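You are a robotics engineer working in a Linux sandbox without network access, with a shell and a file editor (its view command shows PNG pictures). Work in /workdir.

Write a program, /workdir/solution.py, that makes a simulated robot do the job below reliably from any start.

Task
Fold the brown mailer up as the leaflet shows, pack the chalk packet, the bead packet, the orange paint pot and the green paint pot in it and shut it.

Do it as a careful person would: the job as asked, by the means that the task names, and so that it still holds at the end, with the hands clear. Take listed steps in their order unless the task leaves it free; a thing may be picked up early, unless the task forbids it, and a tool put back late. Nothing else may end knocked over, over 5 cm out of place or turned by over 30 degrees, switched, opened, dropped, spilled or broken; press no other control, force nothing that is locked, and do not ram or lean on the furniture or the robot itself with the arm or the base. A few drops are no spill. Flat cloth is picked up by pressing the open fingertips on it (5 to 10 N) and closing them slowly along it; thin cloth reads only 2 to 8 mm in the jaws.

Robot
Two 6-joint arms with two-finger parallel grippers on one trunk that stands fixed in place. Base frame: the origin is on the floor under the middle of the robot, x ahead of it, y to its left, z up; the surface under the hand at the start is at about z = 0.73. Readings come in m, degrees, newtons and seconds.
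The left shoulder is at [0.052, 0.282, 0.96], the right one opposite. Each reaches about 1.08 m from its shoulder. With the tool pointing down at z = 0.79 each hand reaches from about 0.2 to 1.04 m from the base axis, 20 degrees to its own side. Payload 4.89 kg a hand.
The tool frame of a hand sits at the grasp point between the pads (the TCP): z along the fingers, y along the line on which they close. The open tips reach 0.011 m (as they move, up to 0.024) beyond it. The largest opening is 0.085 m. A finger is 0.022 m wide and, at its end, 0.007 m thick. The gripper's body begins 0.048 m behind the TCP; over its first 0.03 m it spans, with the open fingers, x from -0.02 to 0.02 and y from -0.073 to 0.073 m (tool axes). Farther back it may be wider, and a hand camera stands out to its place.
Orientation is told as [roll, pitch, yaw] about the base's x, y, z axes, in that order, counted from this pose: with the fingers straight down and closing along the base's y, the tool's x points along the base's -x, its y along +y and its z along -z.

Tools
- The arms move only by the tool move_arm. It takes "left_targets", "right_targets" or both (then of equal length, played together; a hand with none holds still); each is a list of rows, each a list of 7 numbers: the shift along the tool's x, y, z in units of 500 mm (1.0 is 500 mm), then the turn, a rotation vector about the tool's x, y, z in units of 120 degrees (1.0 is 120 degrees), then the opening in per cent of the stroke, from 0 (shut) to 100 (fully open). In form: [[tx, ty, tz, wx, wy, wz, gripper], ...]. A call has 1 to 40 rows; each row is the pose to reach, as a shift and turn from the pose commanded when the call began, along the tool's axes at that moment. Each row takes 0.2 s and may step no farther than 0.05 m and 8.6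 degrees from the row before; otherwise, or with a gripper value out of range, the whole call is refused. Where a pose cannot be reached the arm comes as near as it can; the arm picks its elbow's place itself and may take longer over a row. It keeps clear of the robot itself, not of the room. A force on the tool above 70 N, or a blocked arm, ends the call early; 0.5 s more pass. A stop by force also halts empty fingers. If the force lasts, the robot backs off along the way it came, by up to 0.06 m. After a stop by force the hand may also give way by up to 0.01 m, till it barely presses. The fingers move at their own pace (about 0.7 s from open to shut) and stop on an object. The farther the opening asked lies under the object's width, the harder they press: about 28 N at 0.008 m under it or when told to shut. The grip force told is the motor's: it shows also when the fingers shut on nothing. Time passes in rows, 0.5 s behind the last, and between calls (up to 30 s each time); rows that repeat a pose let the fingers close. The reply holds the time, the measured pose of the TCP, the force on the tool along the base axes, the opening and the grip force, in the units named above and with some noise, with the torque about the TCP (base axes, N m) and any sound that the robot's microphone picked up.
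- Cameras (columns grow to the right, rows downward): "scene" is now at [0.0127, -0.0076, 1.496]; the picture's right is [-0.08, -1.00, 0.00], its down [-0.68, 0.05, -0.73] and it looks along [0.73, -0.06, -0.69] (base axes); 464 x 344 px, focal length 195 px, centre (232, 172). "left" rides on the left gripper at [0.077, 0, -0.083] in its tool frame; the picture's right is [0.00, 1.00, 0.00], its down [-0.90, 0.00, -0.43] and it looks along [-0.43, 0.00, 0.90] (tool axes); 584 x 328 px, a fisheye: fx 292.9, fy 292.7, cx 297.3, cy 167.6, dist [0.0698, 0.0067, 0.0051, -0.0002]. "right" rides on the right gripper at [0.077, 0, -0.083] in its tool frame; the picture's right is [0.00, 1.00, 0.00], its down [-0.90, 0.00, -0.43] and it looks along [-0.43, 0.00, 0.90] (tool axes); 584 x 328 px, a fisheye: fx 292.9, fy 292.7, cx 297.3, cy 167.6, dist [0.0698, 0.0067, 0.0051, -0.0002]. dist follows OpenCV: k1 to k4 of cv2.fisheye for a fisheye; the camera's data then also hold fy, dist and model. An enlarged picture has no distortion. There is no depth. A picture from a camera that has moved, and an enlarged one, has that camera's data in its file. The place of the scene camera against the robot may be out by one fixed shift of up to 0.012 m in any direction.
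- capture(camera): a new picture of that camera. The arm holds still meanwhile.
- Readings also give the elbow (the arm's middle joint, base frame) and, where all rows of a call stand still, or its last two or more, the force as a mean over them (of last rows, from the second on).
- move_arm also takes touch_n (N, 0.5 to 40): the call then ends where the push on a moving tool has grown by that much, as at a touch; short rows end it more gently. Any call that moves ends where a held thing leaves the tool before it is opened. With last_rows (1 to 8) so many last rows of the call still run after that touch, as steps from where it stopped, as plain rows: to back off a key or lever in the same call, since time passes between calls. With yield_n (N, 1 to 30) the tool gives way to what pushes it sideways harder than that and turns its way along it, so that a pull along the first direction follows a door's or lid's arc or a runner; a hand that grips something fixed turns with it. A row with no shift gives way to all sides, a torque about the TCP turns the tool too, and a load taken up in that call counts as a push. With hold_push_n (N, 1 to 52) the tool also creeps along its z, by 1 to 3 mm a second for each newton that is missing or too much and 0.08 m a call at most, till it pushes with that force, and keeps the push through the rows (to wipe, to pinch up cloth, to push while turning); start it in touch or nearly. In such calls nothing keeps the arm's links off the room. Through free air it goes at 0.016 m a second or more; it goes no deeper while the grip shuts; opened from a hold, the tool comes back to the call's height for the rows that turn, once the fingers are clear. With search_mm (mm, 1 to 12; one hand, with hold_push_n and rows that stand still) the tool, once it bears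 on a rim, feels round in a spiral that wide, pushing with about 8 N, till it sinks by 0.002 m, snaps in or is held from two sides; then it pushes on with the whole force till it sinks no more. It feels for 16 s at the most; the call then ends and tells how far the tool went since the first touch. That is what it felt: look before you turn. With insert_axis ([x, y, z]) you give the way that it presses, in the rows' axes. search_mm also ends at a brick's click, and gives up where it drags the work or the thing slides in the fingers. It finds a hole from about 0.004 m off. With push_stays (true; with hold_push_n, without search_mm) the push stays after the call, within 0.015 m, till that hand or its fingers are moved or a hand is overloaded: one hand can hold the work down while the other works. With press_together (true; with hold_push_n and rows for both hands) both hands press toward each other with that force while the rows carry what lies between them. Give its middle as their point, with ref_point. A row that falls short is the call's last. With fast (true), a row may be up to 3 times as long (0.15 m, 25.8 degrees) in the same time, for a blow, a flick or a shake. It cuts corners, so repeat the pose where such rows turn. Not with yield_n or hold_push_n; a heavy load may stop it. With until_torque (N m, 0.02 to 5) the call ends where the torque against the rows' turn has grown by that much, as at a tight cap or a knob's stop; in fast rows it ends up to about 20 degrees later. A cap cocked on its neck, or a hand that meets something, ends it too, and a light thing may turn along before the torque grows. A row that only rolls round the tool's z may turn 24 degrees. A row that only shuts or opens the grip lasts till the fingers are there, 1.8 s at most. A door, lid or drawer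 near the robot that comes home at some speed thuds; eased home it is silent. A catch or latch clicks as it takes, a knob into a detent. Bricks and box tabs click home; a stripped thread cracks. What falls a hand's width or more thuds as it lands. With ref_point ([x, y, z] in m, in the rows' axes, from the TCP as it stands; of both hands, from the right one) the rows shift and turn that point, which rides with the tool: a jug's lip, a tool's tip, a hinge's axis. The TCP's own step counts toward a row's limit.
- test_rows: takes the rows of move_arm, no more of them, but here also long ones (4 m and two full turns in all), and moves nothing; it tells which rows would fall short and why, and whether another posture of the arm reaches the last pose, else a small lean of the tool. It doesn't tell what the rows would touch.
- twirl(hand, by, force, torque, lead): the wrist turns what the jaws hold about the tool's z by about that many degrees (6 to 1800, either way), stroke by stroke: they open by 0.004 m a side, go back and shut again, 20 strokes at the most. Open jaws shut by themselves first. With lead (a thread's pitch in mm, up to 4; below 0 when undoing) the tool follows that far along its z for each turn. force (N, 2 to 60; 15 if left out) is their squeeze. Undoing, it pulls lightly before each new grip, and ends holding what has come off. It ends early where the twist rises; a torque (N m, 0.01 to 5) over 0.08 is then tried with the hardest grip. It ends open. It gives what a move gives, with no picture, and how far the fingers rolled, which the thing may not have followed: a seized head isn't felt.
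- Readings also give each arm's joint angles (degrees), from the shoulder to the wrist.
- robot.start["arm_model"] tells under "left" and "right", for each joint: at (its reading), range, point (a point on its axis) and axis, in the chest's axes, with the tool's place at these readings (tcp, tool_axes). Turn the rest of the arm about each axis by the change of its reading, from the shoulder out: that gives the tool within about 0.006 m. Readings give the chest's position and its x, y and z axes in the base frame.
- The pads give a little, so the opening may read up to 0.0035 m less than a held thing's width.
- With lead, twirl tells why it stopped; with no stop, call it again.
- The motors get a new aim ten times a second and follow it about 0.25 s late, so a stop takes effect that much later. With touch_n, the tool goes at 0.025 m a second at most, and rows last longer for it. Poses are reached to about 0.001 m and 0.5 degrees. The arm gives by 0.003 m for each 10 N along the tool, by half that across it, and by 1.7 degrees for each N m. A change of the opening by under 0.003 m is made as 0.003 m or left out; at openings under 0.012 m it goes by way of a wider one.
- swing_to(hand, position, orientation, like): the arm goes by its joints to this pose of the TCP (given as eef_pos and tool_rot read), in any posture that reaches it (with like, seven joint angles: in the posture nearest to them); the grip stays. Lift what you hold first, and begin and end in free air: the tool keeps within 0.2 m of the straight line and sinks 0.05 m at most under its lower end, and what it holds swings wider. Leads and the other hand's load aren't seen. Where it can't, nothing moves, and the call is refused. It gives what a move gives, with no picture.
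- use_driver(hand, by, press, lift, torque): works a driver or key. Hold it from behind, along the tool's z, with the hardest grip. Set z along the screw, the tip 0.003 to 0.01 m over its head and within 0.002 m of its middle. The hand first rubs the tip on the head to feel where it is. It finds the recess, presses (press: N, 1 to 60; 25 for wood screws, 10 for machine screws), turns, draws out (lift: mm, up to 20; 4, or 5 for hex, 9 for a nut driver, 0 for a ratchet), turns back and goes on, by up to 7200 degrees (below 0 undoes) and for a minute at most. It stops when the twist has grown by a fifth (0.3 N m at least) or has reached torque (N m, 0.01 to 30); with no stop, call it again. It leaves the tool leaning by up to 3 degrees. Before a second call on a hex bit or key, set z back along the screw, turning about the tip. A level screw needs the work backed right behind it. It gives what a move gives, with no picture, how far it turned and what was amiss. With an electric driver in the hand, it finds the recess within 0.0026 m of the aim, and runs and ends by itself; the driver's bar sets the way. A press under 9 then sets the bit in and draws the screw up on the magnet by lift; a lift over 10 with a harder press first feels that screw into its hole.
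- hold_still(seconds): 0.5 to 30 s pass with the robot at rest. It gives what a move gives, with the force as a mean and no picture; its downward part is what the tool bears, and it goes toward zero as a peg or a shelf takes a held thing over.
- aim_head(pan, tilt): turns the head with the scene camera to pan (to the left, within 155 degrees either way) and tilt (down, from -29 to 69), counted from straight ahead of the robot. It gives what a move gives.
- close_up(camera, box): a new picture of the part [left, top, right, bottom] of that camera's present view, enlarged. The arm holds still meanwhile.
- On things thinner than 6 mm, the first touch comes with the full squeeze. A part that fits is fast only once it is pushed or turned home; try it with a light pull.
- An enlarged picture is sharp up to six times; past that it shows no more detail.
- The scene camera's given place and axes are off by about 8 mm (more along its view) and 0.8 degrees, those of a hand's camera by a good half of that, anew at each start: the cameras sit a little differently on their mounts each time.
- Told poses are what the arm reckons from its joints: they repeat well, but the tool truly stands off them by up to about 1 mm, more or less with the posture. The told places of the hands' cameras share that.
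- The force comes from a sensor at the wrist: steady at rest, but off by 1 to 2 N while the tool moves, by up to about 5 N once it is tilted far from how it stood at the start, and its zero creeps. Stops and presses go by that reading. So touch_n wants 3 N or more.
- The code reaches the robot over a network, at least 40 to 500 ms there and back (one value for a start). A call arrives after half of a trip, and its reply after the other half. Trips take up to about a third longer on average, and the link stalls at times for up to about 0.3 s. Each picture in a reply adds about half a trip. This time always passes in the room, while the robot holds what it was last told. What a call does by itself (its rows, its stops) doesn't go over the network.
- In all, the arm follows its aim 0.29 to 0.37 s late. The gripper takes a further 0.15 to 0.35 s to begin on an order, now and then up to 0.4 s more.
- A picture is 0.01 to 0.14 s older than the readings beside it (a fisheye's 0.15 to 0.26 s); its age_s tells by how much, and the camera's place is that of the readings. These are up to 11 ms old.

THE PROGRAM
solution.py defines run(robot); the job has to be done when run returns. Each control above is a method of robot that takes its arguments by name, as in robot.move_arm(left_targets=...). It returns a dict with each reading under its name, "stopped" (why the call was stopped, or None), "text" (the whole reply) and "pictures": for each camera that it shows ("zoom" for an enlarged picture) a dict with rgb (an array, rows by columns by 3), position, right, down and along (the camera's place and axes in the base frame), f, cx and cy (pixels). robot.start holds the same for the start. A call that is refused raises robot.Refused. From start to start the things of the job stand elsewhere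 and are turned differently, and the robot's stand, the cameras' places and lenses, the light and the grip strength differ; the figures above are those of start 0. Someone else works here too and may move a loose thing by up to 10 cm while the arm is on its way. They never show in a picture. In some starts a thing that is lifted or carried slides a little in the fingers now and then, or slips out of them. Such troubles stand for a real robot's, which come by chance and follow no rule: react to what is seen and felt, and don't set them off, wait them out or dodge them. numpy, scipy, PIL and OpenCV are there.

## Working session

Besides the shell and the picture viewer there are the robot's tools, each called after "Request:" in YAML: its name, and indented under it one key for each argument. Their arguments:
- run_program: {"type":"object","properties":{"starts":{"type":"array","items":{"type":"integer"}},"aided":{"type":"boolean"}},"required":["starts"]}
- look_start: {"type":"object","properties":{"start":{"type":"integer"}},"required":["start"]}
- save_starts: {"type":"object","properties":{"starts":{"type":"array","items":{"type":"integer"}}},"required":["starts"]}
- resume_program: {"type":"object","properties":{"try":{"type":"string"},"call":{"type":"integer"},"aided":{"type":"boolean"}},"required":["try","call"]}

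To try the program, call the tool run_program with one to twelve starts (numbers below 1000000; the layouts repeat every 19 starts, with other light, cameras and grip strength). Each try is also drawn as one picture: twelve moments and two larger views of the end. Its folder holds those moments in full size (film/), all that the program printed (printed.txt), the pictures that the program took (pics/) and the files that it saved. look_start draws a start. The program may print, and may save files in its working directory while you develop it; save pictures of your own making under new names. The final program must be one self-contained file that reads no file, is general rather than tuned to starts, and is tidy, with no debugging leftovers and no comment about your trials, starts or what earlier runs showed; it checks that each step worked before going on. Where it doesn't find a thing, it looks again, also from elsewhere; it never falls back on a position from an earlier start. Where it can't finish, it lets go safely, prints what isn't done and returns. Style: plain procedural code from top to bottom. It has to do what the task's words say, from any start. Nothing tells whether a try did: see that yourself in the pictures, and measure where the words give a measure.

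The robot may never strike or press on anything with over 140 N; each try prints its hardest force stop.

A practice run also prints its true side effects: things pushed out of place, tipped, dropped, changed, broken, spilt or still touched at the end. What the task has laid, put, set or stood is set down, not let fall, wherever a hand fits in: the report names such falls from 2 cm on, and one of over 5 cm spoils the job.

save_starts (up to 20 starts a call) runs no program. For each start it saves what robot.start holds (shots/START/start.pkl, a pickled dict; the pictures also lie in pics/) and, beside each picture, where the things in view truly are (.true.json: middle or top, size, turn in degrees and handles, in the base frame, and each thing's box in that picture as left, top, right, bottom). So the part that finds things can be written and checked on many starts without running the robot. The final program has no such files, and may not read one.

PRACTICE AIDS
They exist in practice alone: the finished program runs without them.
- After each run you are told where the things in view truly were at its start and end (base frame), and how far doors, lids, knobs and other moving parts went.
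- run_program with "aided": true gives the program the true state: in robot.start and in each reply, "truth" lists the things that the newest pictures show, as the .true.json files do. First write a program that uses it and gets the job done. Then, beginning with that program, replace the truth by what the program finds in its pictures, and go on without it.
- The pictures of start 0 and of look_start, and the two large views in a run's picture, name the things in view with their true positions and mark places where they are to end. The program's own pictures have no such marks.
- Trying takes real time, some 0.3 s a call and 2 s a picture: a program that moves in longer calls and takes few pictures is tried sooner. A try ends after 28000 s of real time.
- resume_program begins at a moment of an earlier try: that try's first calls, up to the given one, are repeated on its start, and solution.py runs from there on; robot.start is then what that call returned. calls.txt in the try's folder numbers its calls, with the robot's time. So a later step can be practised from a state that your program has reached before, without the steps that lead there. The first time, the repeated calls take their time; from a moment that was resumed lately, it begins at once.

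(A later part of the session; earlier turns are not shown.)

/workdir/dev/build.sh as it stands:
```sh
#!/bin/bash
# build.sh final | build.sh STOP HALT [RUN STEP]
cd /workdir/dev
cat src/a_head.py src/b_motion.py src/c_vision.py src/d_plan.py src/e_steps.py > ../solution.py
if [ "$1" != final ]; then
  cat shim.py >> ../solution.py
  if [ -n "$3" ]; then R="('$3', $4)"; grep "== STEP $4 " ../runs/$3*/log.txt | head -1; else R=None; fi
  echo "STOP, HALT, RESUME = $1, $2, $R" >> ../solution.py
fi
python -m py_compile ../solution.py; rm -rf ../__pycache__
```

```bash
cd /workdir/dev; cat src/e_steps.py; cat shim.py
```

```text
# ---------------------------------------------------------------- folding

def fold_front():
    """The card springs back, so the wall is folded far past upright."""
    make_room('walls')
    pin('left', (25, 35), attitude(0, 40, 0), 24)
    start = on_wall(-1, 38, 22)
    approach(right=[overhead(start, 200), backed(start, 90), start])
    move(70, right=[on_wall(-1, angle) for angle in np.linspace(38, 125, 9)])
    move(20, hold=4, right=[on_wall(-1, angle) for angle in np.linspace(135, 174, 5)])
    check(force('right')[2] > 3, 'the front wall was not under the finger')
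    move(90, right=[on_wall(-1, angle) for angle in np.linspace(174, 70, 10)] + [backed(on_wall(-1, 70, 10), 100)])
    S['box'].update({'front': 90, 'left front ear': -35, 'right front ear': -35})
    S['loose'].update({'front': 3, 'left front ear': 8, 'right front ear': 8})
    unpin()


def raise_back():
    """Swing the back wall up by the tuck flap, far enough for a finger to get under it."""
    def holding(angle):
        c, s = cos_sin(angle)
        return tip((59 + 174.5 * c, 0, 38 + 174.5 * s), attitude(90))

    make_room('walls')
    scoop('left', (297.5, 0), 0, 60.5, 90, ((-10, 0), attitude(180, 15, 180)))
    move(100, hold=1, left=[holding(angle) for angle in range(10, 106, 5)])
    check(width('left') > 1.5, 'the tuck flap slipped out of the fingers')
    move(100, left=[holding(angle) for angle in range(95, 54, -10)])
    set_opening('left', 60, 0.6)
    move(150, left=shifted(S['pose']['left'], frame()[0] @ (20, 0, 60)))
    S['box'].update(back=40, lid=2, tuck=9)
    S['loose'].update(back=8, lid=8)


def fold_back():
    make_room('walls')
    pin('right', (-10, 0), attitude(180, 15, 180), 22)
    R = attitude(0, 50, 0)
    approach(left=[overhead(S['pose']['left'], 250), tip((290, 0, 240), attitude(90)),
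                   tip((290, 0, 120), attitude(45, 25, 0)), tip((250, 0, 42), R)])
    move(200, left=tip((120, 0, 38), R))
    move(70, left=[on_wall(1, angle) for angle in np.linspace(50, 125, 8)])
    move(20, hold=0.4, left=[on_wall(1, angle) for angle in (135, 149)])
    check(np.linalg.norm(force('left')) > 2, 'the back wall was not under the finger')
    S['pinned'] = None
    move(80, right=[shifted((*measured('right'), 0), vec(0, 0, 8)), tip((-25, 0, 70), attitude(180, 25, 180)),
                    tip((-45, 0, 82), attitude(180, 35, 180))])
    move(150, right=[tip((x, 0, z), attitude(180, 42, 180)) for x, z in ((-105, 85), (-105, 20), (-95, 10))])
    move(30, right=tip((-70, 0, 10), attitude(180, 42, 180)))
    move(20, hold=5, left=[shifted(on_wall(1, angle), frame()[0] @ (-7, 0, 0)) for angle in (152, 164, 176)])
    move(80, left=[on_wall(1, angle) for angle in np.linspace(174, 75, 10)] + [tip((200, 0, 50), R)])
    move(left=[tip((270, 0, 60), R), tip((300, 0, 230), attitude(45, 20, 0))], right=backed(S['pose']['right'], 100))
    park('left', 'right')
    S['box'].update({'back': 90, 'lid': -23, 'tuck': 4, 'left back ear': -30, 'right back ear': -30})
    S['loose'].update({'back': 4, 'lid': 6, 'left back ear': 10, 'right back ear': 10})
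    look()


def fold_ear(side, end):
    hand, name = HAND[side], f"{HAND[side]} {'back' if end > 0 else 'front'} ear"
    make_room('right')
    pin(OTHER[hand], *floor_pin(-side), 16)
    start = on_ear(side, end, 0, 45)
    approach(**{hand: [overhead(S['pose'][hand], 160), overhead(backed(start, 110), 160), backed(start, 110), start]})
    move(60, hold=4, **{hand: [on_ear(side, end, angle) for angle in np.linspace(0, 150, 11)]})
    move(100, **{hand: [on_ear(side, end, angle) for angle in np.linspace(150, 75, 6)] +
                 [on_ear(side, end, 75, 15), backed(on_ear(side, end, 75, 15), 110)]})
    S['box'][name], S['loose'][name] = 85, 6


def raise_side(side):
    """Swing a side wall up by its inner flap, so that it stays half raised."""
    def holding(angle):
        c, s = cos_sin(angle)
        return tip((0, side * (90.7 + 71 * c), height + 70 * s), attitude(180))

    hand = HAND[side]
    make_room(hand)
    if S['pinned'] and S['pinned'][0] == hand:
        unpin()
    scoop(hand, (0, side * 226), 90 * side, 64.5, 180, floor_pin(-side), newtons=11)
    press(hand, 20)
    height = tip_height(hand)
    move(60, hold=0.8, **{hand: [holding(angle) for angle in np.linspace(10, 88, 9)]})
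    check(width(hand) > 1.5, 'the side wall slipped out of the fingers')
    move(80, **{hand: [holding(angle) for angle in (80, 70, 60, 55)]})
    set_opening(hand, 51, 0.6)
    move(150, **{hand: shifted(S['pose'][hand], frame()[0] @ (0, side * 20, 60))})
    S['box'].update({hand + ' outer': 40, hand + ' top': 9, hand + ' inner': 21})


def roll_side(side):
    """Go astride the half raised wall and turn its inner flap over and down into the mailer."""
    hand = HAND[side]
    pin(OTHER[hand], *floor_pin(-side), 24)
    approach(**{hand: [overhead(S['pose'][hand], 170), forking(side, 235, 150, 25, 51), forking(side, 215, 75, 50, 55)]})
    way = [(185, 75, 50, 55), (150, 95, 50, 55), (115, 107, 50, 55), (85, 108, 50, 55), (58, 99, 50, 55),
           (48, 72.5, 30, 52), (53, 48, 10, 41, -8, 6), (68, 32, 0, 25, -18, 13), (80, 23, 0, 15, -24, 18)]
    move(60, hold=0.4, **{hand: [forking(side, *step) for step in way]})
    move(40, hold=1.2, **{hand: clasping(side, 6)})
    S['box'].update({hand + ' outer': 90, hand + ' top': 80, hand + ' inner': 100,
                     hand + ' front ear': 90, hand + ' back ear': 90})
    for end in ('front', 'back'):
        S['loose'].pop(f'{hand} {end} ear', None)
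    check(7.5 < width(hand) < 13, 'the side wall is not doubled over')


def latch_side(side):
    """One hand keeps the double wall together; the other presses on its top till both tabs click home."""
    hand, other = HAND[side], HAND[-side]
    if not 7.5 < width(hand) < 13:
        approach(**{hand: [overhead(S['pose'][hand], 250), overhead(clasping(side, 44, 100), 250), clasping(side, 44, 100)]})
        move(100, **{hand: clasping(side, 44)})
        set_opening(hand, 6, 1.2)
    unpin()
    approach(150, **{other: [shifted(on_wall_top(side, 115), frame()[0] @ (0, -105 * side, 0)),
                             on_wall_top(side, 90), on_wall_top(side, 78)]})
    clicks = S['clicks']
    for newtons in (30, 34, 38, 42):
        press(other, newtons)
        for opening in (9.4, 6, 9.4):
            if S['clicks'] < clicks + 2:
                move(hold=1.6, **{hand: clasping(side, opening)})
        if S['clicks'] >= clicks + 2:
            break
    move(60, **{other: [on_wall_top(side, 90), shifted(on_wall_top(side, 115), frame()[0] @ (0, -125 * side, 0))]})
    set_opening(hand, 30)
    move(**{hand: backed(S['pose'][hand], 100)})
    park(hand, other)
    check(S['clicks'] >= clicks + 2, 'the tabs of the side wall did not click home')
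    look()


# ---------------------------------------------------------------- packing

def find_goods(name):
    """Look for one of the goods with the scene camera, and then from above with the right hand's."""
    spots = [vec(np.polyval(S['edge'], y) + 210, y, TABLE) for y in (-230, 30, 280)]
    for camera, spot in [(camera, spot) for camera in ('scene', 'right') for spot in spots]:
        if camera == 'scene':
            view = take(camera, spot, 280)
        else:
            approach(right=looking_at('right', spot, azimuth(S['shoulders']['right'] - spot), 280))
            view = take(camera)
        place = locate_goods(view, name)
        if place is not None:
            return place
    check(False, f'the {name} is not to be seen')


def gripping(name, foot, axes, opening):
    """The hand on a thing whose underside's middle is at foot and whose length lies along axes' x."""
    R = axes @ attitude(180, 12, 180)
    return foot + (9 if GOODS[name]['size'][1] else 11) * axes[:, 2] - R[:, 2] * tip_length(GOODS[name]['size'][0]), R, opening


def pick(name):
    across, length, _ = GOODS[name]['size']
    place = find_goods(name)
    for _ in range(4):
        outward = azimuth(place[:2] - S['shoulders']['right'][:2])
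        yaw = outward + (wrap(2 * (place[2] - outward)) / 2 if length else 0)
        grip = gripping(name, vec(*place[:2], TABLE + place[3]), turn([0, 0, yaw]), across + 24)
        approach(right=[overhead(S['pose']['right'], 140), overhead(backed(grip, 100), 140), backed(grip, 100)])
        seen = locate_goods(take('right'), name)
        if seen is None:
            park('right')
            place = find_goods(name)
        else:
            moved, place = np.linalg.norm(seen[:2] - place[:2]), seen
            if moved < 15:
                break
    else:
        check(False, f'the {name} could not be seen from close by')
    yaw += wrap(2 * (place[2] - yaw)) / 2 if length else 0
    grip = gripping(name, vec(*place[:2], TABLE + place[3]), turn([0, 0, yaw]), across + 24)
    move(150, right=[backed(grip, 80), backed(grip, 26)])
    check(not move(touch=8, right=grip), f'the fingers came down on something beside the {name}')
    set_opening('right', across - 8, 1.2)
    check(abs(width('right') - across) < 4, f'the {name} is not in the fingers')
    S['carried'] = S['pose']['right']


def in_mailer(name):
    """Whether the thing's colour shows inside the mailer, seen from above."""
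    approach(right=[overhead(S['pose']['right'], 170), looking_at('right', to_base((0, 0, 0)), S['box']['yaw'] + 180, 190)])
    places = [to_box(point) for _, point in colour_patches(take('right'), name, CARD)]
    return any(-40 < x < 55 and abs(y) < 72 for x, y, _ in places)


def pack(name):
    """A pot is set down in its place. A packet is set down near the middle and slid to its side."""
    across = GOODS[name]['size'][0]
    x, y = GOODS[name]['place']
    side = np.sign(y)

    def placing():
        return gripping(name, to_base((x, 18 * side, CARD)), frame()[0], across - 8)

    make_room('lid')
    pick(name)
    lifted = overhead(S['pose']['right'], 118)
    beside = vec(*to_base((-20, -230, 0))[:2], lifted[0][2]), placing()[1], across - 8
    approach(180, right=[lifted, beside])
    look_unmoved()
    approach(180, right=[overhead(backed(placing(), 95), 118), backed(placing(), 95)])
    move(120, right=backed(placing(), 16))
    check(abs(width('right') - across) < 4, f'the {name} slipped out of the fingers')
    move(touch=4, right=backed(placing(), -1))
    set_opening('right', across + 6, 0.8)
    S['carried'] = None
    move(50, right=backed(S['pose']['right'], 30))
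    if side:
        set_opening('right', 0, 0.6)
        R = attitude(180, 12, 180)
        move(70, right=[tip((x - 4, -18 * side, 40), R), tip((x, -18 * side, 9), R)])
        move(40, hold=0.2, right=[tip((x, y - side * (across / 2 + 10), 9), R), tip((x, 10 * side, 12), R)])
    move(150, right=backed(S['pose']['right'], 90))
    check(in_mailer(name), f'the {name} is not in the mailer')
    move(right=opened(overhead(beside, 170), across))


# ---------------------------------------------------------------- shutting

def crease_tuck():
    park('right')
    look()
    make_room('lid')
    approach(left=tip((124, 0, 275), attitude(90), 68))
    move(100, left=tip((124, 0, 205), attitude(90), 68))
    move(40, hold=1.2, left=[holding_tuck(-25, 25, 25), holding_tuck(-25, 25)])
    check(1.5 < width('left') < 6, 'the tuck flap is not in the fingers')
    move(60, 30, hold=3, left=[holding_tuck(-25 - (angle - 25) / 15, angle) for angle in np.linspace(25, 100, 10)])
    move(60, 30, left=[holding_tuck(-20 - (angle - 55) / 4.5, angle) for angle in np.linspace(100, 55, 5)])
    set_opening('left', 34, 0.8)
    move(left=backed(S['pose']['left'], 80))
    S['box']['tuck'], S['loose']['tuck'] = 50, 6
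    park('left')
    look()


def fold_wings():
    """Both hands fold the wings in and, holding them, lower the lid till they are within the side walls."""
    def both(*angles):
        return {hand: holding_wing(side, *angles) for side, hand in HAND.items()}

    lid = S['box']['lid'] + S['box']['back'] - 90
    ready = both(lid, 0, 42, -10 - lid)
    approach(**{hand: [tip((0, side * 170, 290), attitude(90 * side), 42), backed(ready[hand], 45)]
                for side, hand in HAND.items()})
    move(80, **ready)
    move(16, hold=1, **both(-10, 0))
    check(all(1.5 < width(hand) < 6 for hand in SIDE), 'the wings are not in the fingers')
    way = [(-10, wing) for wing in range(15, 91, 15)] + [(lid, 92) for lid in range(-8, 47, 9)]
    move(50, 28, hold=0.4, **{hand: [both(*angles)[hand] for angles in way] for hand in SIDE})
    check(all(width(hand) > 1.5 for hand in SIDE), 'a wing slipped out of the fingers')
    set_opening('left', 15, 0.8)
    free = backed(S['pose']['left'], 40)
    move(100, left=free)
    approach(200, left=[opened(shifted(free, frame()[0] @ (0, 70, 30)), 0), tip((30, 130, 170), attitude(180, 20, 90)),
                        on_lid(46, 40), on_lid(46, 6)])
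    move(30, left=on_lid(46))
    set_opening('right', 15, 1.2)
    free = backed(S['pose']['right'], 40)
    move(100, right=free)
    move(150, right=opened(shifted(free, frame()[0] @ (-50, -30, 20)), 0))
    S['box'].update({'lid': 46, 'left wing': 88, 'right wing': 88})


def shut_lid():
    """The right hand bends the tuck flap in behind the front wall while the left one lowers the lid."""
    move(40, left=[on_lid(48), on_lid(51)])
    approach(150, right=[tip((-130, -70, 175), attitude(225, 55, 180)), on_tuck(50, 50, 45, 45), on_tuck(50, 50, 45, 10)])
    move(40, hold=0.4, right=[on_tuck(50, angle, 45) for angle in np.linspace(50, 124, 10)])
    for lid, tuck, radius in ((56, 124, 42), (62, 123, 37), (68, 120, 30), (74, 114, 22)):
        move(30, hold=0.4, left=on_lid(lid), right=on_tuck(lid, tuck, radius))
        check(force('left')[2] < 14, 'the tuck flap has caught on the front wall')
    move(80, right=on_tuck(74, 114, 22, 40))
    for lid in range(80, 106, 4):
        move(30, hold=0.4, left=on_lid(lid))
        if force('left')[2] > 12:
            break
    move(100, left=on_lid(90, 80))
    park('left', 'right')
    S['box'].update(lid=90, tuck=90)
    look()


# ---------------------------------------------------------------- the job

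def let_go():
    """Put down what is held, open the fingers and take both hands away."""
    for hand in SIDE:
        adopt_measured(hand)
    if S['carried'] and width('right') > 20:
        move(right=[overhead(S['pose']['right'], 130), overhead(S['carried'], 130), backed(S['carried'], 15)])
        move(touch=4, right=S['carried'])
    S['carried'] = S['pinned'] = None
    for hand in SIDE:
        if width(hand) > 1.5:
            set_opening(hand, min(width(hand) + 25, 85))
    move(100, **{hand: backed(S['pose'][hand], 100 * (tip_height(hand) < 250)) for hand in SIDE})
    park('left', 'right')


STEPS = [('find the blank', survey, ()),
         ('raise the front wall', make_room, ('walls',)), ('fold the front wall', fold_front, ()),
         ('raise the back wall', raise_back, ()), ('fold the back wall', fold_back, ()),
         *[(f'fold the {HAND[side]} {name} ear in', fold_ear, (side, end))
           for side in (-1, 1) for name, end in (('back', 1), ('front', -1))],
         *[(f'{verb} the {HAND[side]} side wall', step, (side,))
           for side in (-1, 1) for verb, step in (('raise', raise_side), ('turn over', roll_side), ('latch', latch_side))],
         *[('pack the ' + name, pack, (name,)) for name in GOODS],
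         ('crease the tuck flap', crease_tuck, ()), ('fold the wings in', fold_wings, ()), ('shut the lid', shut_lid, ())]


def run(robot):
    S.update(robot=robot, reply=robot.start, clicks=0, pinned=None, carried=None, mounts={},
             box=dict(x=750, y=150, yaw=0, front=0), loose={}, zero={hand: vec(0, 0, 0) for hand in SIDE})
    S['pose'] = {hand: (*measured(hand), width(hand)) for hand in SIDE}
    S['shoulders'] = {hand: 1000 * (vec(*robot.start['arm_model'][hand]['point'][0]) + robot.start['chest position'])
                      for hand in SIDE}
    work(0)


def work(first):
    for number, (name, step, arguments) in list(enumerate(STEPS))[first:]:
        for attempt in range(3):
            try:
                if attempt and step is not survey:
                    look()
                step(*arguments)
                break
            except Failed as failure:
                print(f'{name}: {failure}')
                let_go()
        else:
            print('Not done:', ', '.join(name for name, _, _ in STEPS[number:]))
            return
    print('The mailer is folded, packed and shut.')


# ======== dev shim
import sys, pickle, glob, time
np.set_printoptions(precision=1, suppress=True, linewidth=250)
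D = dict(n=0, truth={}, shown={})
_log = open('log.txt', 'w')
def log(*a): print(*a, file=_log, flush=True)
AB={'front wall':'F','back wall':'B','lid':'Lid','tuck flap':'tk','left front ear':'lfe','right front ear':'rfe','left back ear':'lbe','right back ear':'rbe','left outer wall':'LO','left wall top':'LT','left inner wall':'LI','right outer wall':'RO','right wall top':'RT','right inner wall':'RI','left lid wing':'lw','right lid wing':'rw'}
MY={'front':'F','back':'B','lid':'Lid','tuck':'tk','left front ear':'lfe','right front ear':'rfe','left back ear':'lbe','right back ear':'rbe','left outer':'LO','right outer':'RO','left wing':'lw','right wing':'rw','left inner':'LI','right inner':'RI'}
def _where():
    f = sys._getframe(2); names = []
    while f and f.f_code.co_name not in ('work', '_step'):
        if f.f_code.co_name not in ('move', '_look', 'look'): names.append(f'{f.f_code.co_name}:{f.f_lineno}' if f.f_back.f_code.co_name == '_step' or not names else f.f_code.co_name)
        f = f.f_back
    return '<'.join(names[:3])
def _tm():
    m = D['truth'].get('brown mailer')
    if not m: return ''
    q = to_box(1000 * vec(*m['centre'])); return f"@{q[0]:.1f},{q[1]:.1f},{wrap(m['yaw'] + 90 - S['box']['yaw']):.1f}" + (f" t{m['tilt']}" if m['tilt'] else '')
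_call = call
def call(name, **a):
    r = _call(name, **a); D['n'] += 1
    t = r.get('truth') or []; t = t.get('things', t) if isinstance(t, dict) else t
    D['truth'].update({x['name']: x for x in t}); ch = []
    for x in t:
        k = AB.get(x['name'][13:])
        if k and 'now' in x and abs(x['now'] - D['shown'].get(k, 0)) > 1.5: D['shown'][k] = x['now']; ch.append(f"{k}={x['now']:.0f}")
        if x['name'] in GOODS:
            c = 1000 * vec(*x['centre'])
            if np.linalg.norm(c - D['shown'].get(x['name'], 0)) > 3: D['shown'][x['name']] = c; ch.append(f"{x['name'][:5]}={to_box(c).round()}t{x['tilt']}")
    if name == 'move_arm':
        o = f"{D['n']} {r['time']:.0f}s {_where()}"
        for h in SIDE:
            if h + '_targets' in a or (S['pinned'] or [0])[0] == h:
                p, R = measured(h); q = to_box(p + R[:, 2] * tip_length(width(h)))
                o += f" | {h[0].upper()}" + (f"({q[0]:.0f},{q[1]:.0f},{q[2]:.1f}) w{width(h):.1f}" if h + '_targets' in a else '') + " F(%.0f,%.0f,%.0f)" % tuple(force(h))
        m = _tm() if any(x['name'] == 'brown mailer' for x in t) else ''
        if m == D.get('m'): m = ''
        elif m: D['m'] = m
        odd = {k: v for k, v in r.items() if not k.startswith(('left_', 'right_', 'chest', 'head', 'truth', 'pictures', 'text', 'time', 'stopped')) and 'allow a turn' not in k and 'stops so far' not in k}
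        log(o, *ch, m, '!!' + r['stopped'] if r['stopped'] and 'as much' not in r['stopped'] else '', '!!' + str(odd) if odd else '')
    elif ch: log('  ', name, *ch)
    return r
_look = look
def look(**loose):
    moved = _look(**loose); b = S['box']
    log(f"   LOOK {D['n']} moved {moved:.1f} share {D.get('share', 0):.2f} box {b['x']:.0f},{b['y']:.0f},{b['yaw']:.1f} err {_tm()}", *[f"{MY.get(k, k)}={b[k]:.0f}/{D['shown'].get(MY.get(k), 0):.0f}" for k in {**S['loose'], **loose}])
    with open('looks.pkl', 'ab') as f: pickle.dump((D['n'], dict(b), dict(S['mounts']), dict(S['loose']), dict(D['shown']), D['truth'].get('brown mailer')), f)
    return moved
_lm = locate_mailer
def locate_mailer(*a):
    b, D['share'] = _lm(*a); return b, D['share']
_bp = best_place
def best_place(stage):
    g, m = _bp(stage); b = S['box']; now = fitness(stage, [(b['x'], b['y'])], b['yaw'])[0]
    if now < 25: log(f'   PLAN {stage} now {now:.0f} best {m:.0f} at', g)
    return g, m
_lg = locate_goods
def locate_goods(view, name, *a):
    p = _lg(view, name, *a); t = D['truth'].get(name)
    log('   GOODS', name, view['camera'], p, 'err', p is not None and t and np.r_[p[:2] - 1000 * vec(*t['centre'][:2]), wrap(2 * (p[2] - t['yaw'] - 90)) / 2])
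    return p
def _wrap(i, name, step):
    def _step(*a):
        log(f"== STEP {i} {name} n={D['n']} t={S['reply']['time']:.0f}", _tm())
        if i == 1: log('   mounts', vec(*S['mounts'].values()), 'edge', S['edge'], S['box'])
        with open('state.pkl', 'ab') as f: pickle.dump((i, {k: v for k, v in S.items() if k not in ('robot', 'reply', 'whole')} | {'whole': S.get('whole') and {**S['whole'], 'rgb': 0, 'warm': 0, 'light': np.zeros(S['whole']['light'].shape, bool)}}, D), f)
        if i == STOP: raise SystemExit
        try: step(*a)
        except Failed as e:
            log('XX FAILED', name, e)
            if HALT: take('scene', to_base((40, 0, 30)), 260); raise SystemExit
            raise
    return _step
STEPS[:] = [(n, _wrap(i, n, s), a) for i, (n, s, a) in enumerate(STEPS)]
survey = STEPS[0][1]
_run = run
def run(robot):
    try:
        if not RESUME: return _run(robot)
        with open(glob.glob(f'/workdir/runs/{RESUME[0]}*/state.pkl')[0], 'rb') as f:
            while True:
                i, s, d = pickle.load(f)
                if i == RESUME[1]: break
        S.update(s, robot=robot, reply=robot.start); D.update(d); work(i)
    except SystemExit: pass
    finally: log('END', *[f'{k}={v:.0f}' for k, v in D['shown'].items() if k not in GOODS])
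```

```bash
cd /workdir/dev; ./build.sh None True; ls /workdir/runs | tail -8
```

```text
047_start17
048_start17
049_start0
049_start11
049_start14
049_start18
049_start3
049_start8
```

Request:
run_program:
  starts: [8,18,14,3,11,5]
  aided: true

```text
start 8: the program ran to its end; ended at 44 s after 26 calls; force stops 0; side effects: none; picture: runs/050_start8/film.png
truly, at the start (base frame, m): brown mailer middle [0.844, 0.274, 0.731], turned 66.0 degrees; chalk packet middle [0.841, -0.173, 0.744], turned 171.0 degrees; brown mailer inside top [0.84, 0.276, 0.733], turned 66.0 degrees; bead packet middle [0.77, -0.161, 0.745], turned 171.0 degrees; orange paint pot middle [0.858, -0.067, 0.746], turned 171.0 degrees; green paint pot middle [0.787, -0.056, 0.746], turned 171.0 degrees; brown mailer left lid wing middle [0.636, 0.252, 0.731], turned to 0.0 degrees (shut 90.0, open 0.0); brown mailer tuck flap middle [0.599, 0.381, 0.731], turned to -0.0 degrees (shut 90.0, open 0.0); brown mailer lid middle [0.678, 0.347, 0.731], turned to -0.0 degrees (shut 90.0, open 0.0); brown mailer left back ear middle [0.716, 0.206, 0.731], turned to 0.0 degrees (shut 90.0, open 0.0); brown mailer back wall middle [0.76, 0.311, 0.731], turned to -0.0 degrees (shut 90.0, open 0.0); brown mailer right lid wing middle [0.719, 0.442, 0.731], turned to 0.0 degrees (shut 90.0, open 0.0); brown mailer left outer wall middle [0.795, 0.161, 0.731], turned to -0.0 degrees (shut 90.0, open 0.0); goods tray middle [0.811, -0.133, 0.736], turned 171.0 degrees; brown mailer left wall top middle [0.78, 0.128, 0.731], turned to 0.0 degrees (shut 90.0, open 0.0); brown mailer left inner wall middle [0.766, 0.096, 0.731], turned to 0.0 degrees (shut 90.0, open 0.0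)
truly, at the end (base frame, m): brown mailer middle [0.844, 0.274, 0.732], turned 66.0 degrees; chalk packet middle [0.841, -0.173, 0.744], turned 171.0 degrees; brown mailer inside top [0.841, 0.276, 0.733], turned 66.0 degrees; bead packet middle [0.77, -0.161, 0.745], turned 171.0 degrees; orange paint pot middle [0.858, -0.067, 0.746], turned 171.0 degrees; green paint pot middle [0.787, -0.056, 0.746], turned 171.0 degrees; brown mailer back wall middle [0.76, 0.311, 0.732], turned to -0.0 degrees (shut 90.0, open 0.0); brown mailer front wall middle [0.928, 0.237, 0.732], turned to 0.0 degrees (shut 90.0, open 0.0); brown mailer right front ear middle [0.972, 0.342, 0.732], turned to 0.0 degrees (shut 90.0, open 0.0); brown mailer left outer wall middle [0.795, 0.161, 0.732], turned to 0.0 degrees (shut 90.0, open 0.0); brown mailer left back ear middle [0.716, 0.206, 0.732], turned to -0.0 degrees (shut 90.0, open 0.0); brown mailer right outer wall middle [0.894, 0.387, 0.732], turned to 0.0 degrees (shut 90.0, open 0.0); brown mailer right back ear middle [0.807, 0.414, 0.732], turned to 0.0 degrees (shut 90.0, open 0.0); brown mailer left wall top middle [0.78, 0.128, 0.732], turned to -0.0 degrees (shut 90.0, open 0.0); brown mailer left front ear middle [0.881, 0.134, 0.732], turned to 0.0 degrees (shut 90.0, open 0.0); brown mailer lid middle [0.678, 0.347, 0.731], turned to 0.0 degrees (shut 90.0, open 0.0)
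truly, parts that move: brown mailer left lid wing turns from 90 (shut) to 0 (open) degrees: 0 at the start, 0 to 0 on the way, 0 at the end; brown mailer tuck flap turns from 90 (shut) to 0 (open) degrees: -0 at the start, -0 to -0 on the way, -0 at the end; brown mailer lid turns from 90 (shut) to 0 (open) degrees: -0 at the start, -0 to -0 on the way, 0 at the end; brown mailer left back ear turns from 90 (shut) to 0 (open) degrees: 0 at the start, 0 to 0 on the way, -0 at the end; brown mailer back wall turns from 90 (shut) to 0 (open) degrees: -0 at the start, -0 to -0 on the way, -0 at the end; brown mailer right lid wing turns from 90 (shut) to 0 (open) degrees: 0 at the start, 0 to 0 on the way, 0 at the end; brown mailer left outer wall turns from 90 (shut) to 0 (open) degrees: -0 at the start, -0 to -0 on the way, 0 at the end; brown mailer left wall top turns from 90 (shut) to 0 (open) degrees: 0 at the start, 0 to 0 on the way, -0 at the end

start 18: the program ran to its end; ended at 803 s after 326 calls; force stops 0; side effects: none; picture: runs/050_start18/film.png
truly, at the start (base frame, m): brown mailer middle [0.787, 0.187, 0.731], turned -69.0 degrees; chalk packet middle [0.886, -0.292, 0.744], turned 161.0 degrees; brown mailer inside top [0.791, 0.188, 0.733], turned -69.0 degrees; bead packet middle [0.818, -0.268, 0.745], turned 161.0 degrees; orange paint pot middle [0.921, -0.191, 0.746], turned 161.0 degrees; green paint pot middle [0.853, -0.167, 0.746], turned 161.0 degrees; brown mailer left front ear middle [0.663, 0.261, 0.731], turned to -0.0 degrees (shut 90.0, open 0.0); brown mailer front wall middle [0.702, 0.154, 0.731], turned to 0.0 degrees (shut 90.0, open 0.0); brown mailer left wall top middle [0.731, 0.336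, 0.731], turned to 0.0 degrees (shut 90.0, open 0.0); brown mailer left outer wall middle [0.743, 0.302, 0.731], turned to -0.0 degrees (shut 90.0, open 0.0); brown mailer left inner wall middle [0.718, 0.369, 0.731], turned to 0.0 degrees (shut 90.0, open 0.0); brown mailer left back ear middle [0.831, 0.325, 0.731], turned to 0.0 degrees (shut 90.0, open 0.0); brown mailer right front ear middle [0.743, 0.048, 0.731], turned to -0.0 degrees (shut 90.0, open 0.0); brown mailer back wall middle [0.873, 0.219, 0.731], turned to -0.0 degrees (shut 90.0, open 0.0); brown mailer right outer wall middle [0.831, 0.071, 0.731], turned to -0.0 degrees (shut 90.0, open 0.0); goods tray middle [0.863, -0.247, 0.736], turned 161.0 degrees
truly, at the end (base frame, m): brown mailer middle [0.767, 0.127, 0.731], turned -90.0 degrees; chalk packet middle [0.769, 0.185, 0.743], turned 91.0 degrees; brown mailer inside top [0.771, 0.127, 0.733], turned -90.0 degrees; bead packet middle [0.772, 0.072, 0.744], turned 89.0 degrees; orange paint pot middle [0.752, 0.128, 0.745], turned 146.0 degrees; green paint pot middle [0.798, 0.128, 0.745], turned 144.0 degrees
truly, parts that move: brown mailer left front ear turns from 90 (shut) to 0 (open) degrees: -0 at the start, -77.4 to 148.8 on the way, 89.5 at the end; brown mailer front wall turns from 90 (shut) to 0 (open) degrees: 0 at the start, 0 to 161 on the way, 89.3 at the end; brown mailer left wall top turns from 90 (shut) to 0 (open) degrees: 0 at the start, -3.1 to 81.4 on the way, 79.2 at the end; brown mailer left outer wall turns from 90 (shut) to 0 (open) degrees: -0 at the start, -0.1 to 90.5 on the way, 89.7 at the end; brown mailer left inner wall turns from 90 (shut) to 0 (open) degrees: 0 at the start, -0.1 to 126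 on the way, 100.2 at the end; brown mailer left back ear turns from 90 (shut) to 0 (open) degrees: 0 at the start, -56.2 to 146.8 on the way, 89.5 at the end; brown mailer right front ear turns from 90 (shut) to 0 (open) degrees: -0 at the start, -77.4 to 151.9 on the way, 89.5 at the end; brown mailer back wall turns from 90 (shut) to 0 (open) degrees: -0 at the start, -0 to 156.3 on the way, 91 at the end
The mailer is folded, packed and shut.

start 14: the program ran to its end; ended at 813 s after 320 calls; force stops 0; side effects: none; picture: runs/050_start14/film.png
truly, at the start (base frame, m): brown mailer middle [0.719, 0.107, 0.731], turned -72.0 degrees; chalk packet middle [0.878, -0.277, 0.744], turned 173.0 degrees; brown mailer inside top [0.723, 0.108, 0.733], turned -72.0 degrees; bead packet middle [0.807, -0.269, 0.745], turned 173.0 degrees; orange paint pot middle [0.891, -0.171, 0.746], turned 173.0 degrees; green paint pot middle [0.819, -0.163, 0.746], turned 173.0 degrees; brown mailer left front ear middle [0.599, 0.188, 0.731], turned to -0.0 degrees (shut 90.0, open 0.0); brown mailer front wall middle [0.632, 0.08, 0.731], turned to 0.0 degrees (shut 90.0, open 0.0); brown mailer left outer wall middle [0.682, 0.225, 0.731], turned to -0.0 degrees (shut 90.0, open 0.0); brown mailer right front ear middle [0.668, -0.028, 0.731], turned to -0.0 degrees (shut 90.0, open 0.0); brown mailer left wall top middle [0.671, 0.259, 0.731], turned to 0.0 degrees (shut 90.0, open 0.0); brown mailer left inner wall middle [0.661, 0.293, 0.731], turned to 0.0 degrees (shut 90.0, open 0.0); goods tray middle [0.847, -0.238, 0.736], turned 173.0 degrees; brown mailer right outer wall middle [0.757, -0.011, 0.731], turned to -0.0 degrees (shut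 90.0, open 0.0); brown mailer left back ear middle [0.771, 0.243, 0.731], turned to 0.0 degrees (shut 90.0, open 0.0); brown mailer back wall middle [0.807, 0.135, 0.731], turned to -0.0 degrees (shut 90.0, open 0.0)
truly, at the end (base frame, m): brown mailer middle [0.755, 0.146, 0.731], turned -89.0 degrees; chalk packet middle [0.756, 0.204, 0.743], turned 90.0 degrees; brown mailer inside top [0.759, 0.146, 0.733], turned -89.0 degrees; bead packet middle [0.757, 0.089, 0.744], turned 90.0 degrees; orange paint pot middle [0.736, 0.147, 0.745], turned 157.0 degrees; green paint pot middle [0.787, 0.147, 0.745], turned 156.0 degrees
truly, parts that move: brown mailer left front ear turns from 90 (shut) to 0 (open) degrees: -0 at the start, -77.3 to 146.3 on the way, 89.5 at the end; brown mailer front wall turns from 90 (shut) to 0 (open) degrees: 0 at the start, 0 to 160.9 on the way, 89.3 at the end; brown mailer left outer wall turns from 90 (shut) to 0 (open) degrees: -0 at the start, -0.1 to 90.5 on the way, 89.7 at the end; brown mailer right front ear turns from 90 (shut) to 0 (open) degrees: -0 at the start, -77.3 to 150.3 on the way, 89.5 at the end; brown mailer left wall top turns from 90 (shut) to 0 (open) degrees: 0 at the start, -3.3 to 80.9 on the way, 78.9 at the end; brown mailer left inner wall turns from 90 (shut) to 0 (open) degrees: 0 at the start, -0.1 to 126 on the way, 100.5 at the end; brown mailer right outer wall turns from 90 (shut) to 0 (open) degrees: -0 at the start, -0.1 to 90.4 on the way, 89.7 at the end; brown mailer left back ear turns from 90 (shut) to 0 (open) degrees: 0 at the start, -63.9 to 147.6 on the way, 89.5 at the end
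The mailer is folded, packed and shut.

start 3: the program ran to its end; ended at 820 s after 324 calls; force stops 0; side effects: none; picture: runs/050_start3/film.png
truly, at the start (base frame, m): brown mailer middle [0.571, 0.035, 0.731], turned -106.0 degrees; chalk packet middle [0.808, -0.257, 0.744], turned -118.0 degrees; brown mailer inside top [0.575, 0.034, 0.733], turned -106.0 degrees; bead packet middle [0.775, -0.321, 0.745], turned -118.0 degrees; orange paint pot middle [0.713, -0.208, 0.746], turned -118.0 degrees; green paint pot middle [0.68, -0.271, 0.746], turned -118.0 degrees; brown mailer left back ear middle [0.689, 0.12, 0.731], turned to 0.0 degrees (shut 90.0, open 0.0); brown mailer left outer wall middle [0.605, 0.154, 0.731], turned to -0.0 degrees (shut 90.0, open 0.0); brown mailer left wall top middle [0.614, 0.188, 0.731], turned to 0.0 degrees (shut 90.0, open 0.0); brown mailer left inner wall middle [0.624, 0.222, 0.731], turned to 0.0 degrees (shut 90.0, open 0.0); brown mailer left lid wing middle [0.774, 0.085, 0.731], turned to 0.0 degrees (shut 90.0, open 0.0); brown mailer back wall middle [0.659, 0.01, 0.731], turned to -0.0 degrees (shut 90.0, open 0.0); brown mailer left front ear middle [0.515, 0.169, 0.731], turned to -0.0 degrees (shut 90.0, open 0.0); brown mailer lid middle [0.746, -0.014, 0.731], turned to -0.0 degrees (shut 90.0, open 0.0); brown mailer front wall middle [0.483, 0.06, 0.731], turned to 0.0 degrees (shut 90.0, open 0.0); brown mailer right back ear middle [0.627, -0.099, 0.731], turned to 0.0 degrees (shut 90.0, open 0.0)
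truly, at the end (base frame, m): brown mailer middle [0.604, 0.062, 0.731], turned -89.0 degrees; chalk packet middle [0.613, 0.117, 0.743], turned -89.0 degrees; brown mailer inside top [0.608, 0.062, 0.733], turned -89.0 degrees; bead packet middle [0.614, 0.006, 0.744], turned -90.0 degrees; orange paint pot middle [0.591, 0.062, 0.745], turned -135.0 degrees; green paint pot middle [0.636, 0.063, 0.745], turned -130.0 degrees; brown mailer right wall top middle [0.605, -0.026, 0.797], turned to 78.9 degrees (shut 90.0, open 0.0); brown mailer right front ear middle [0.572, -0.026, 0.763], turned to 89.5 degrees (shut 90.0, open 0.0); brown mailer right outer wall middle [0.605, -0.029, 0.764], turned to 89.7 degrees (shut 90.0, open 0.0); brown mailer right inner wall middle [0.605, -0.022, 0.766], turned to 100.3 degrees (shut 90.0, open 0.0); brown mailer right lid wing middle [0.606, -0.018, 0.77], turned to 89.1 degrees (shut 90.0, open 0.0); goods tray middle [0.76, -0.274, 0.736], turned -117.0 degrees
truly, parts that move: brown mailer left back ear turns from 90 (shut) to 0 (open) degrees: 0 at the start, -70.1 to 147.1 on the way, 89.5 at the end; brown mailer left outer wall turns from 90 (shut) to 0 (open) degrees: -0 at the start, -0.1 to 90.5 on the way, 89.7 at the end; brown mailer left wall top turns from 90 (shut) to 0 (open) degrees: 0 at the start, -3.3 to 81.5 on the way, 79.8 at the end; brown mailer left inner wall turns from 90 (shut) to 0 (open) degrees: 0 at the start, -0.1 to 126.4 on the way, 99.5 at the end; brown mailer left lid wing turns from 90 (shut) to 0 (open) degrees: 0 at the start, 0 to 92.4 on the way, 89 at the end; brown mailer back wall turns from 90 (shut) to 0 (open) degrees: -0 at the start, -0 to 160.2 on the way, 91.1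 at the end; brown mailer left front ear turns from 90 (shut) to 0 (open) degrees: -0 at the start, -78.2 to 147.2 on the way, 89.5 at the end; brown mailer lid turns from 90 (shut) to 0 (open) degrees: -0 at the start, -53 to 91.3 on the way, 91.3 at the end
The mailer is folded, packed and shut.

start 11: the program ran to its end; ended at 99 s after 54 calls; force stops 1, the hardest at 70 N; side effects: kit is still touched; picture: runs/050_start11/film.png
truly, at the start (base frame, m): brown mailer middle [0.736, 0.191, 0.731], turned -32.0 degrees; chalk packet middle [0.754, -0.178, 0.744], turned 174.0 degrees; brown mailer inside top [0.738, 0.195, 0.733], turned -32.0 degrees; bead packet middle [0.682, -0.171, 0.745], turned 174.0 degrees; orange paint pot middle [0.765, -0.071, 0.746], turned 174.0 degrees; green paint pot middle [0.693, -0.064, 0.746], turned 174.0 degrees; brown mailer left back ear middle [0.686, 0.328, 0.731], turned to 0.0 degrees (shut 90.0, open 0.0); brown mailer back wall middle [0.784, 0.269, 0.731], turned to -0.0 degrees (shut 90.0, open 0.0); brown mailer left outer wall middle [0.631, 0.256, 0.731], turned to -0.0 degrees (shut 90.0, open 0.0); brown mailer left wall top middle [0.6, 0.275, 0.731], turned to 0.0 degrees (shut 90.0, open 0.0); brown mailer left inner wall middle [0.57, 0.293, 0.731], turned to 0.0 degrees (shut 90.0, open 0.0); brown mailer left lid wing middle [0.743, 0.4, 0.731], turned to 0.0 degrees (shut 90.0, open 0.0); brown mailer left front ear middle [0.592, 0.174, 0.731], turned to -0.0 degrees (shut 90.0, open 0.0); brown mailer lid middle [0.831, 0.346, 0.731], turned to -0.0 degrees (shut 90.0, open 0.0); brown mailer front wall middle [0.688, 0.114, 0.731], turned to 0.0 degrees (shut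 90.0, open 0.0); brown mailer right back ear middle [0.88, 0.208, 0.731], turned to 0.0 degrees (shut 90.0, open 0.0)
truly, at the end (base frame, m): brown mailer middle [0.749, 0.215, 0.731], turned -33.0 degrees; chalk packet middle [0.754, -0.178, 0.744], turned 174.0 degrees; brown mailer inside top [0.751, 0.218, 0.733], turned -33.0 degrees; bead packet middle [0.682, -0.171, 0.745], turned 174.0 degrees; orange paint pot middle [0.765, -0.071, 0.746], turned 174.0 degrees; green paint pot middle [0.693, -0.064, 0.746], turned 174.0 degrees; brown mailer front wall middle [0.7, 0.139, 0.741], turned to 16.9 degrees (shut 90.0, open 0.0); brown mailer left front ear middle [0.605, 0.202, 0.741], turned to 0.0 degrees (shut 90.0, open 0.0); brown mailer back wall middle [0.799, 0.292, 0.731], turned to 0.0 degrees (shut 90.0, open 0.0); brown mailer right outer wall middle [0.853, 0.148, 0.732], turned to 0.1 degrees (shut 90.0, open 0.0); brown mailer left outer wall middle [0.645, 0.282, 0.732], turned to 0.2 degrees (shut 90.0, open 0.0); brown mailer right front ear middle [0.796, 0.079, 0.741], turned to 0.0 degrees (shut 90.0, open 0.0); brown mailer right back ear middle [0.894, 0.229, 0.732], turned to 0.0 degrees (shut 90.0, open 0.0); brown mailer right wall top middle [0.883, 0.128, 0.732], turned to -0.0 degrees (shut 90.0, open 0.0); brown mailer left back ear middle [0.702, 0.352, 0.732], turned to 0.4 degrees (shut 90.0, open 0.0); brown mailer left wall top middle [0.615, 0.301, 0.732], turned to -0.1 degrees (shut 90.0, open 0.0)
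truly, parts that move: brown mailer left back ear turns from 90 (shut) to 0 (open) degrees: 0 at the start, 0 to 0.4 on the way, 0.4 at the end; brown mailer back wall turns from 90 (shut) to 0 (open) degrees: -0 at the start, -0 to 1 on the way, 0 at the end; brown mailer left outer wall turns from 90 (shut) to 0 (open) degrees: -0 at the start, -0 to 0.6 on the way, 0.2 at the end; brown mailer left wall top turns from 90 (shut) to 0 (open) degrees: 0 at the start, -0.1 to 0 on the way, -0.1 at the end; brown mailer left inner wall turns from 90 (shut) to 0 (open) degrees: 0 at the start, 0 to 0 on the way, -0 at the end; brown mailer left lid wing turns from 90 (shut) to 0 (open) degrees: 0 at the start, 0 to 0 on the way, 0 at the end; brown mailer left front ear turns from 90 (shut) to 0 (open) degrees: -0 at the start, -0 to -0 on the way, 0 at the end; brown mailer lid turns from 90 (shut) to 0 (open) degrees: -0 at the start, -0 to -0 on the way, -0 at the end

start 5: the program ran to its end; ended at 839 s after 334 calls; force stops 0; side effects: none; picture: runs/050_start5/film.png
truly, at the start (base frame, m): brown mailer middle [0.695, 0.1, 0.731], turned -115.0 degrees; chalk packet middle [0.82, -0.215, 0.744], turned -108.0 degrees; brown mailer inside top [0.698, 0.099, 0.733], turned -115.0 degrees; bead packet middle [0.797, -0.284, 0.745], turned -108.0 degrees; orange paint pot middle [0.718, -0.182, 0.746], turned -108.0 degrees; green paint pot middle [0.695, -0.25, 0.746], turned -108.0 degrees; brown mailer front wall middle [0.612, 0.139, 0.731], turned to 0.0 degrees (shut 90.0, open 0.0); brown mailer left outer wall middle [0.748, 0.212, 0.731], turned to -0.0 degrees (shut 90.0, open 0.0); brown mailer left front ear middle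 [0.662, 0.242, 0.731], turned to -0.0 degrees (shut 90.0, open 0.0); brown mailer back wall middle [0.778, 0.061, 0.731], turned to -0.0 degrees (shut 90.0, open 0.0); brown mailer right outer wall middle [0.642, -0.011, 0.731], turned to -0.0 degrees (shut 90.0, open 0.0); brown mailer right front ear middle [0.565, 0.036, 0.731], turned to -0.0 degrees (shut 90.0, open 0.0); brown mailer left wall top middle [0.763, 0.245, 0.731], turned to 0.0 degrees (shut 90.0, open 0.0); brown mailer left back ear middle [0.825, 0.165, 0.731], turned to 0.0 degrees (shut 90.0, open 0.0); brown mailer right back ear middle [0.728, -0.041, 0.731], turned to 0.0 degrees (shut 90.0, open 0.0); brown mailer right wall top middle [0.627, -0.044, 0.731], turned to 0.0 degrees (shut 90.0, open 0.0)
truly, at the end (base frame, m): brown mailer middle [0.669, 0.133, 0.731], turned -90.0 degrees; chalk packet middle [0.673, 0.189, 0.743], turned -90.0 degrees; brown mailer inside top [0.673, 0.133, 0.733], turned -90.0 degrees; bead packet middle [0.672, 0.075, 0.744], turned -91.0 degrees; orange paint pot middle [0.649, 0.133, 0.745], turned -130.0 degrees; green paint pot middle [0.7, 0.133, 0.745], turned -124.0 degrees; brown mailer left wall top middle [0.669, 0.221, 0.797], turned to 78.8 degrees (shut 90.0, open 0.0); brown mailer left front ear middle [0.636, 0.22, 0.763], turned to 89.5 degrees (shut 90.0, open 0.0); brown mailer left outer wall middle [0.669, 0.224, 0.764], turned to 89.7 degrees (shut 90.0, open 0.0)
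truly, parts that move: brown mailer front wall turns from 90 (shut) to 0 (open) degrees: 0 at the start, 0 to 161.1 on the way, 89.3 at the end; brown mailer left outer wall turns from 90 (shut) to 0 (open) degrees: -0 at the start, -0.1 to 90.5 on the way, 89.7 at the end; brown mailer left front ear turns from 90 (shut) to 0 (open) degrees: -0 at the start, -77.8 to 145.9 on the way, 89.5 at the end; brown mailer back wall turns from 90 (shut) to 0 (open) degrees: -0 at the start, -0.1 to 159.2 on the way, 90.8 at the end; brown mailer right outer wall turns from 90 (shut) to 0 (open) degrees: -0 at the start, -0.1 to 90.4 on the way, 89.7 at the end; brown mailer right front ear turns from 90 (shut) to 0 (open) degrees: -0 at the start, -77.8 to 148.4 on the way, 89.5 at the end; brown mailer left wall top turns from 90 (shut) to 0 (open) degrees: 0 at the start, -3.2 to 80.1 on the way, 78.8 at the end; brown mailer left back ear turns from 90 (shut) to 0 (open) degrees: 0 at the start, -65.7 to 148.9 on the way, 89.5 at the end
The mailer is folded, packed and shut.
```

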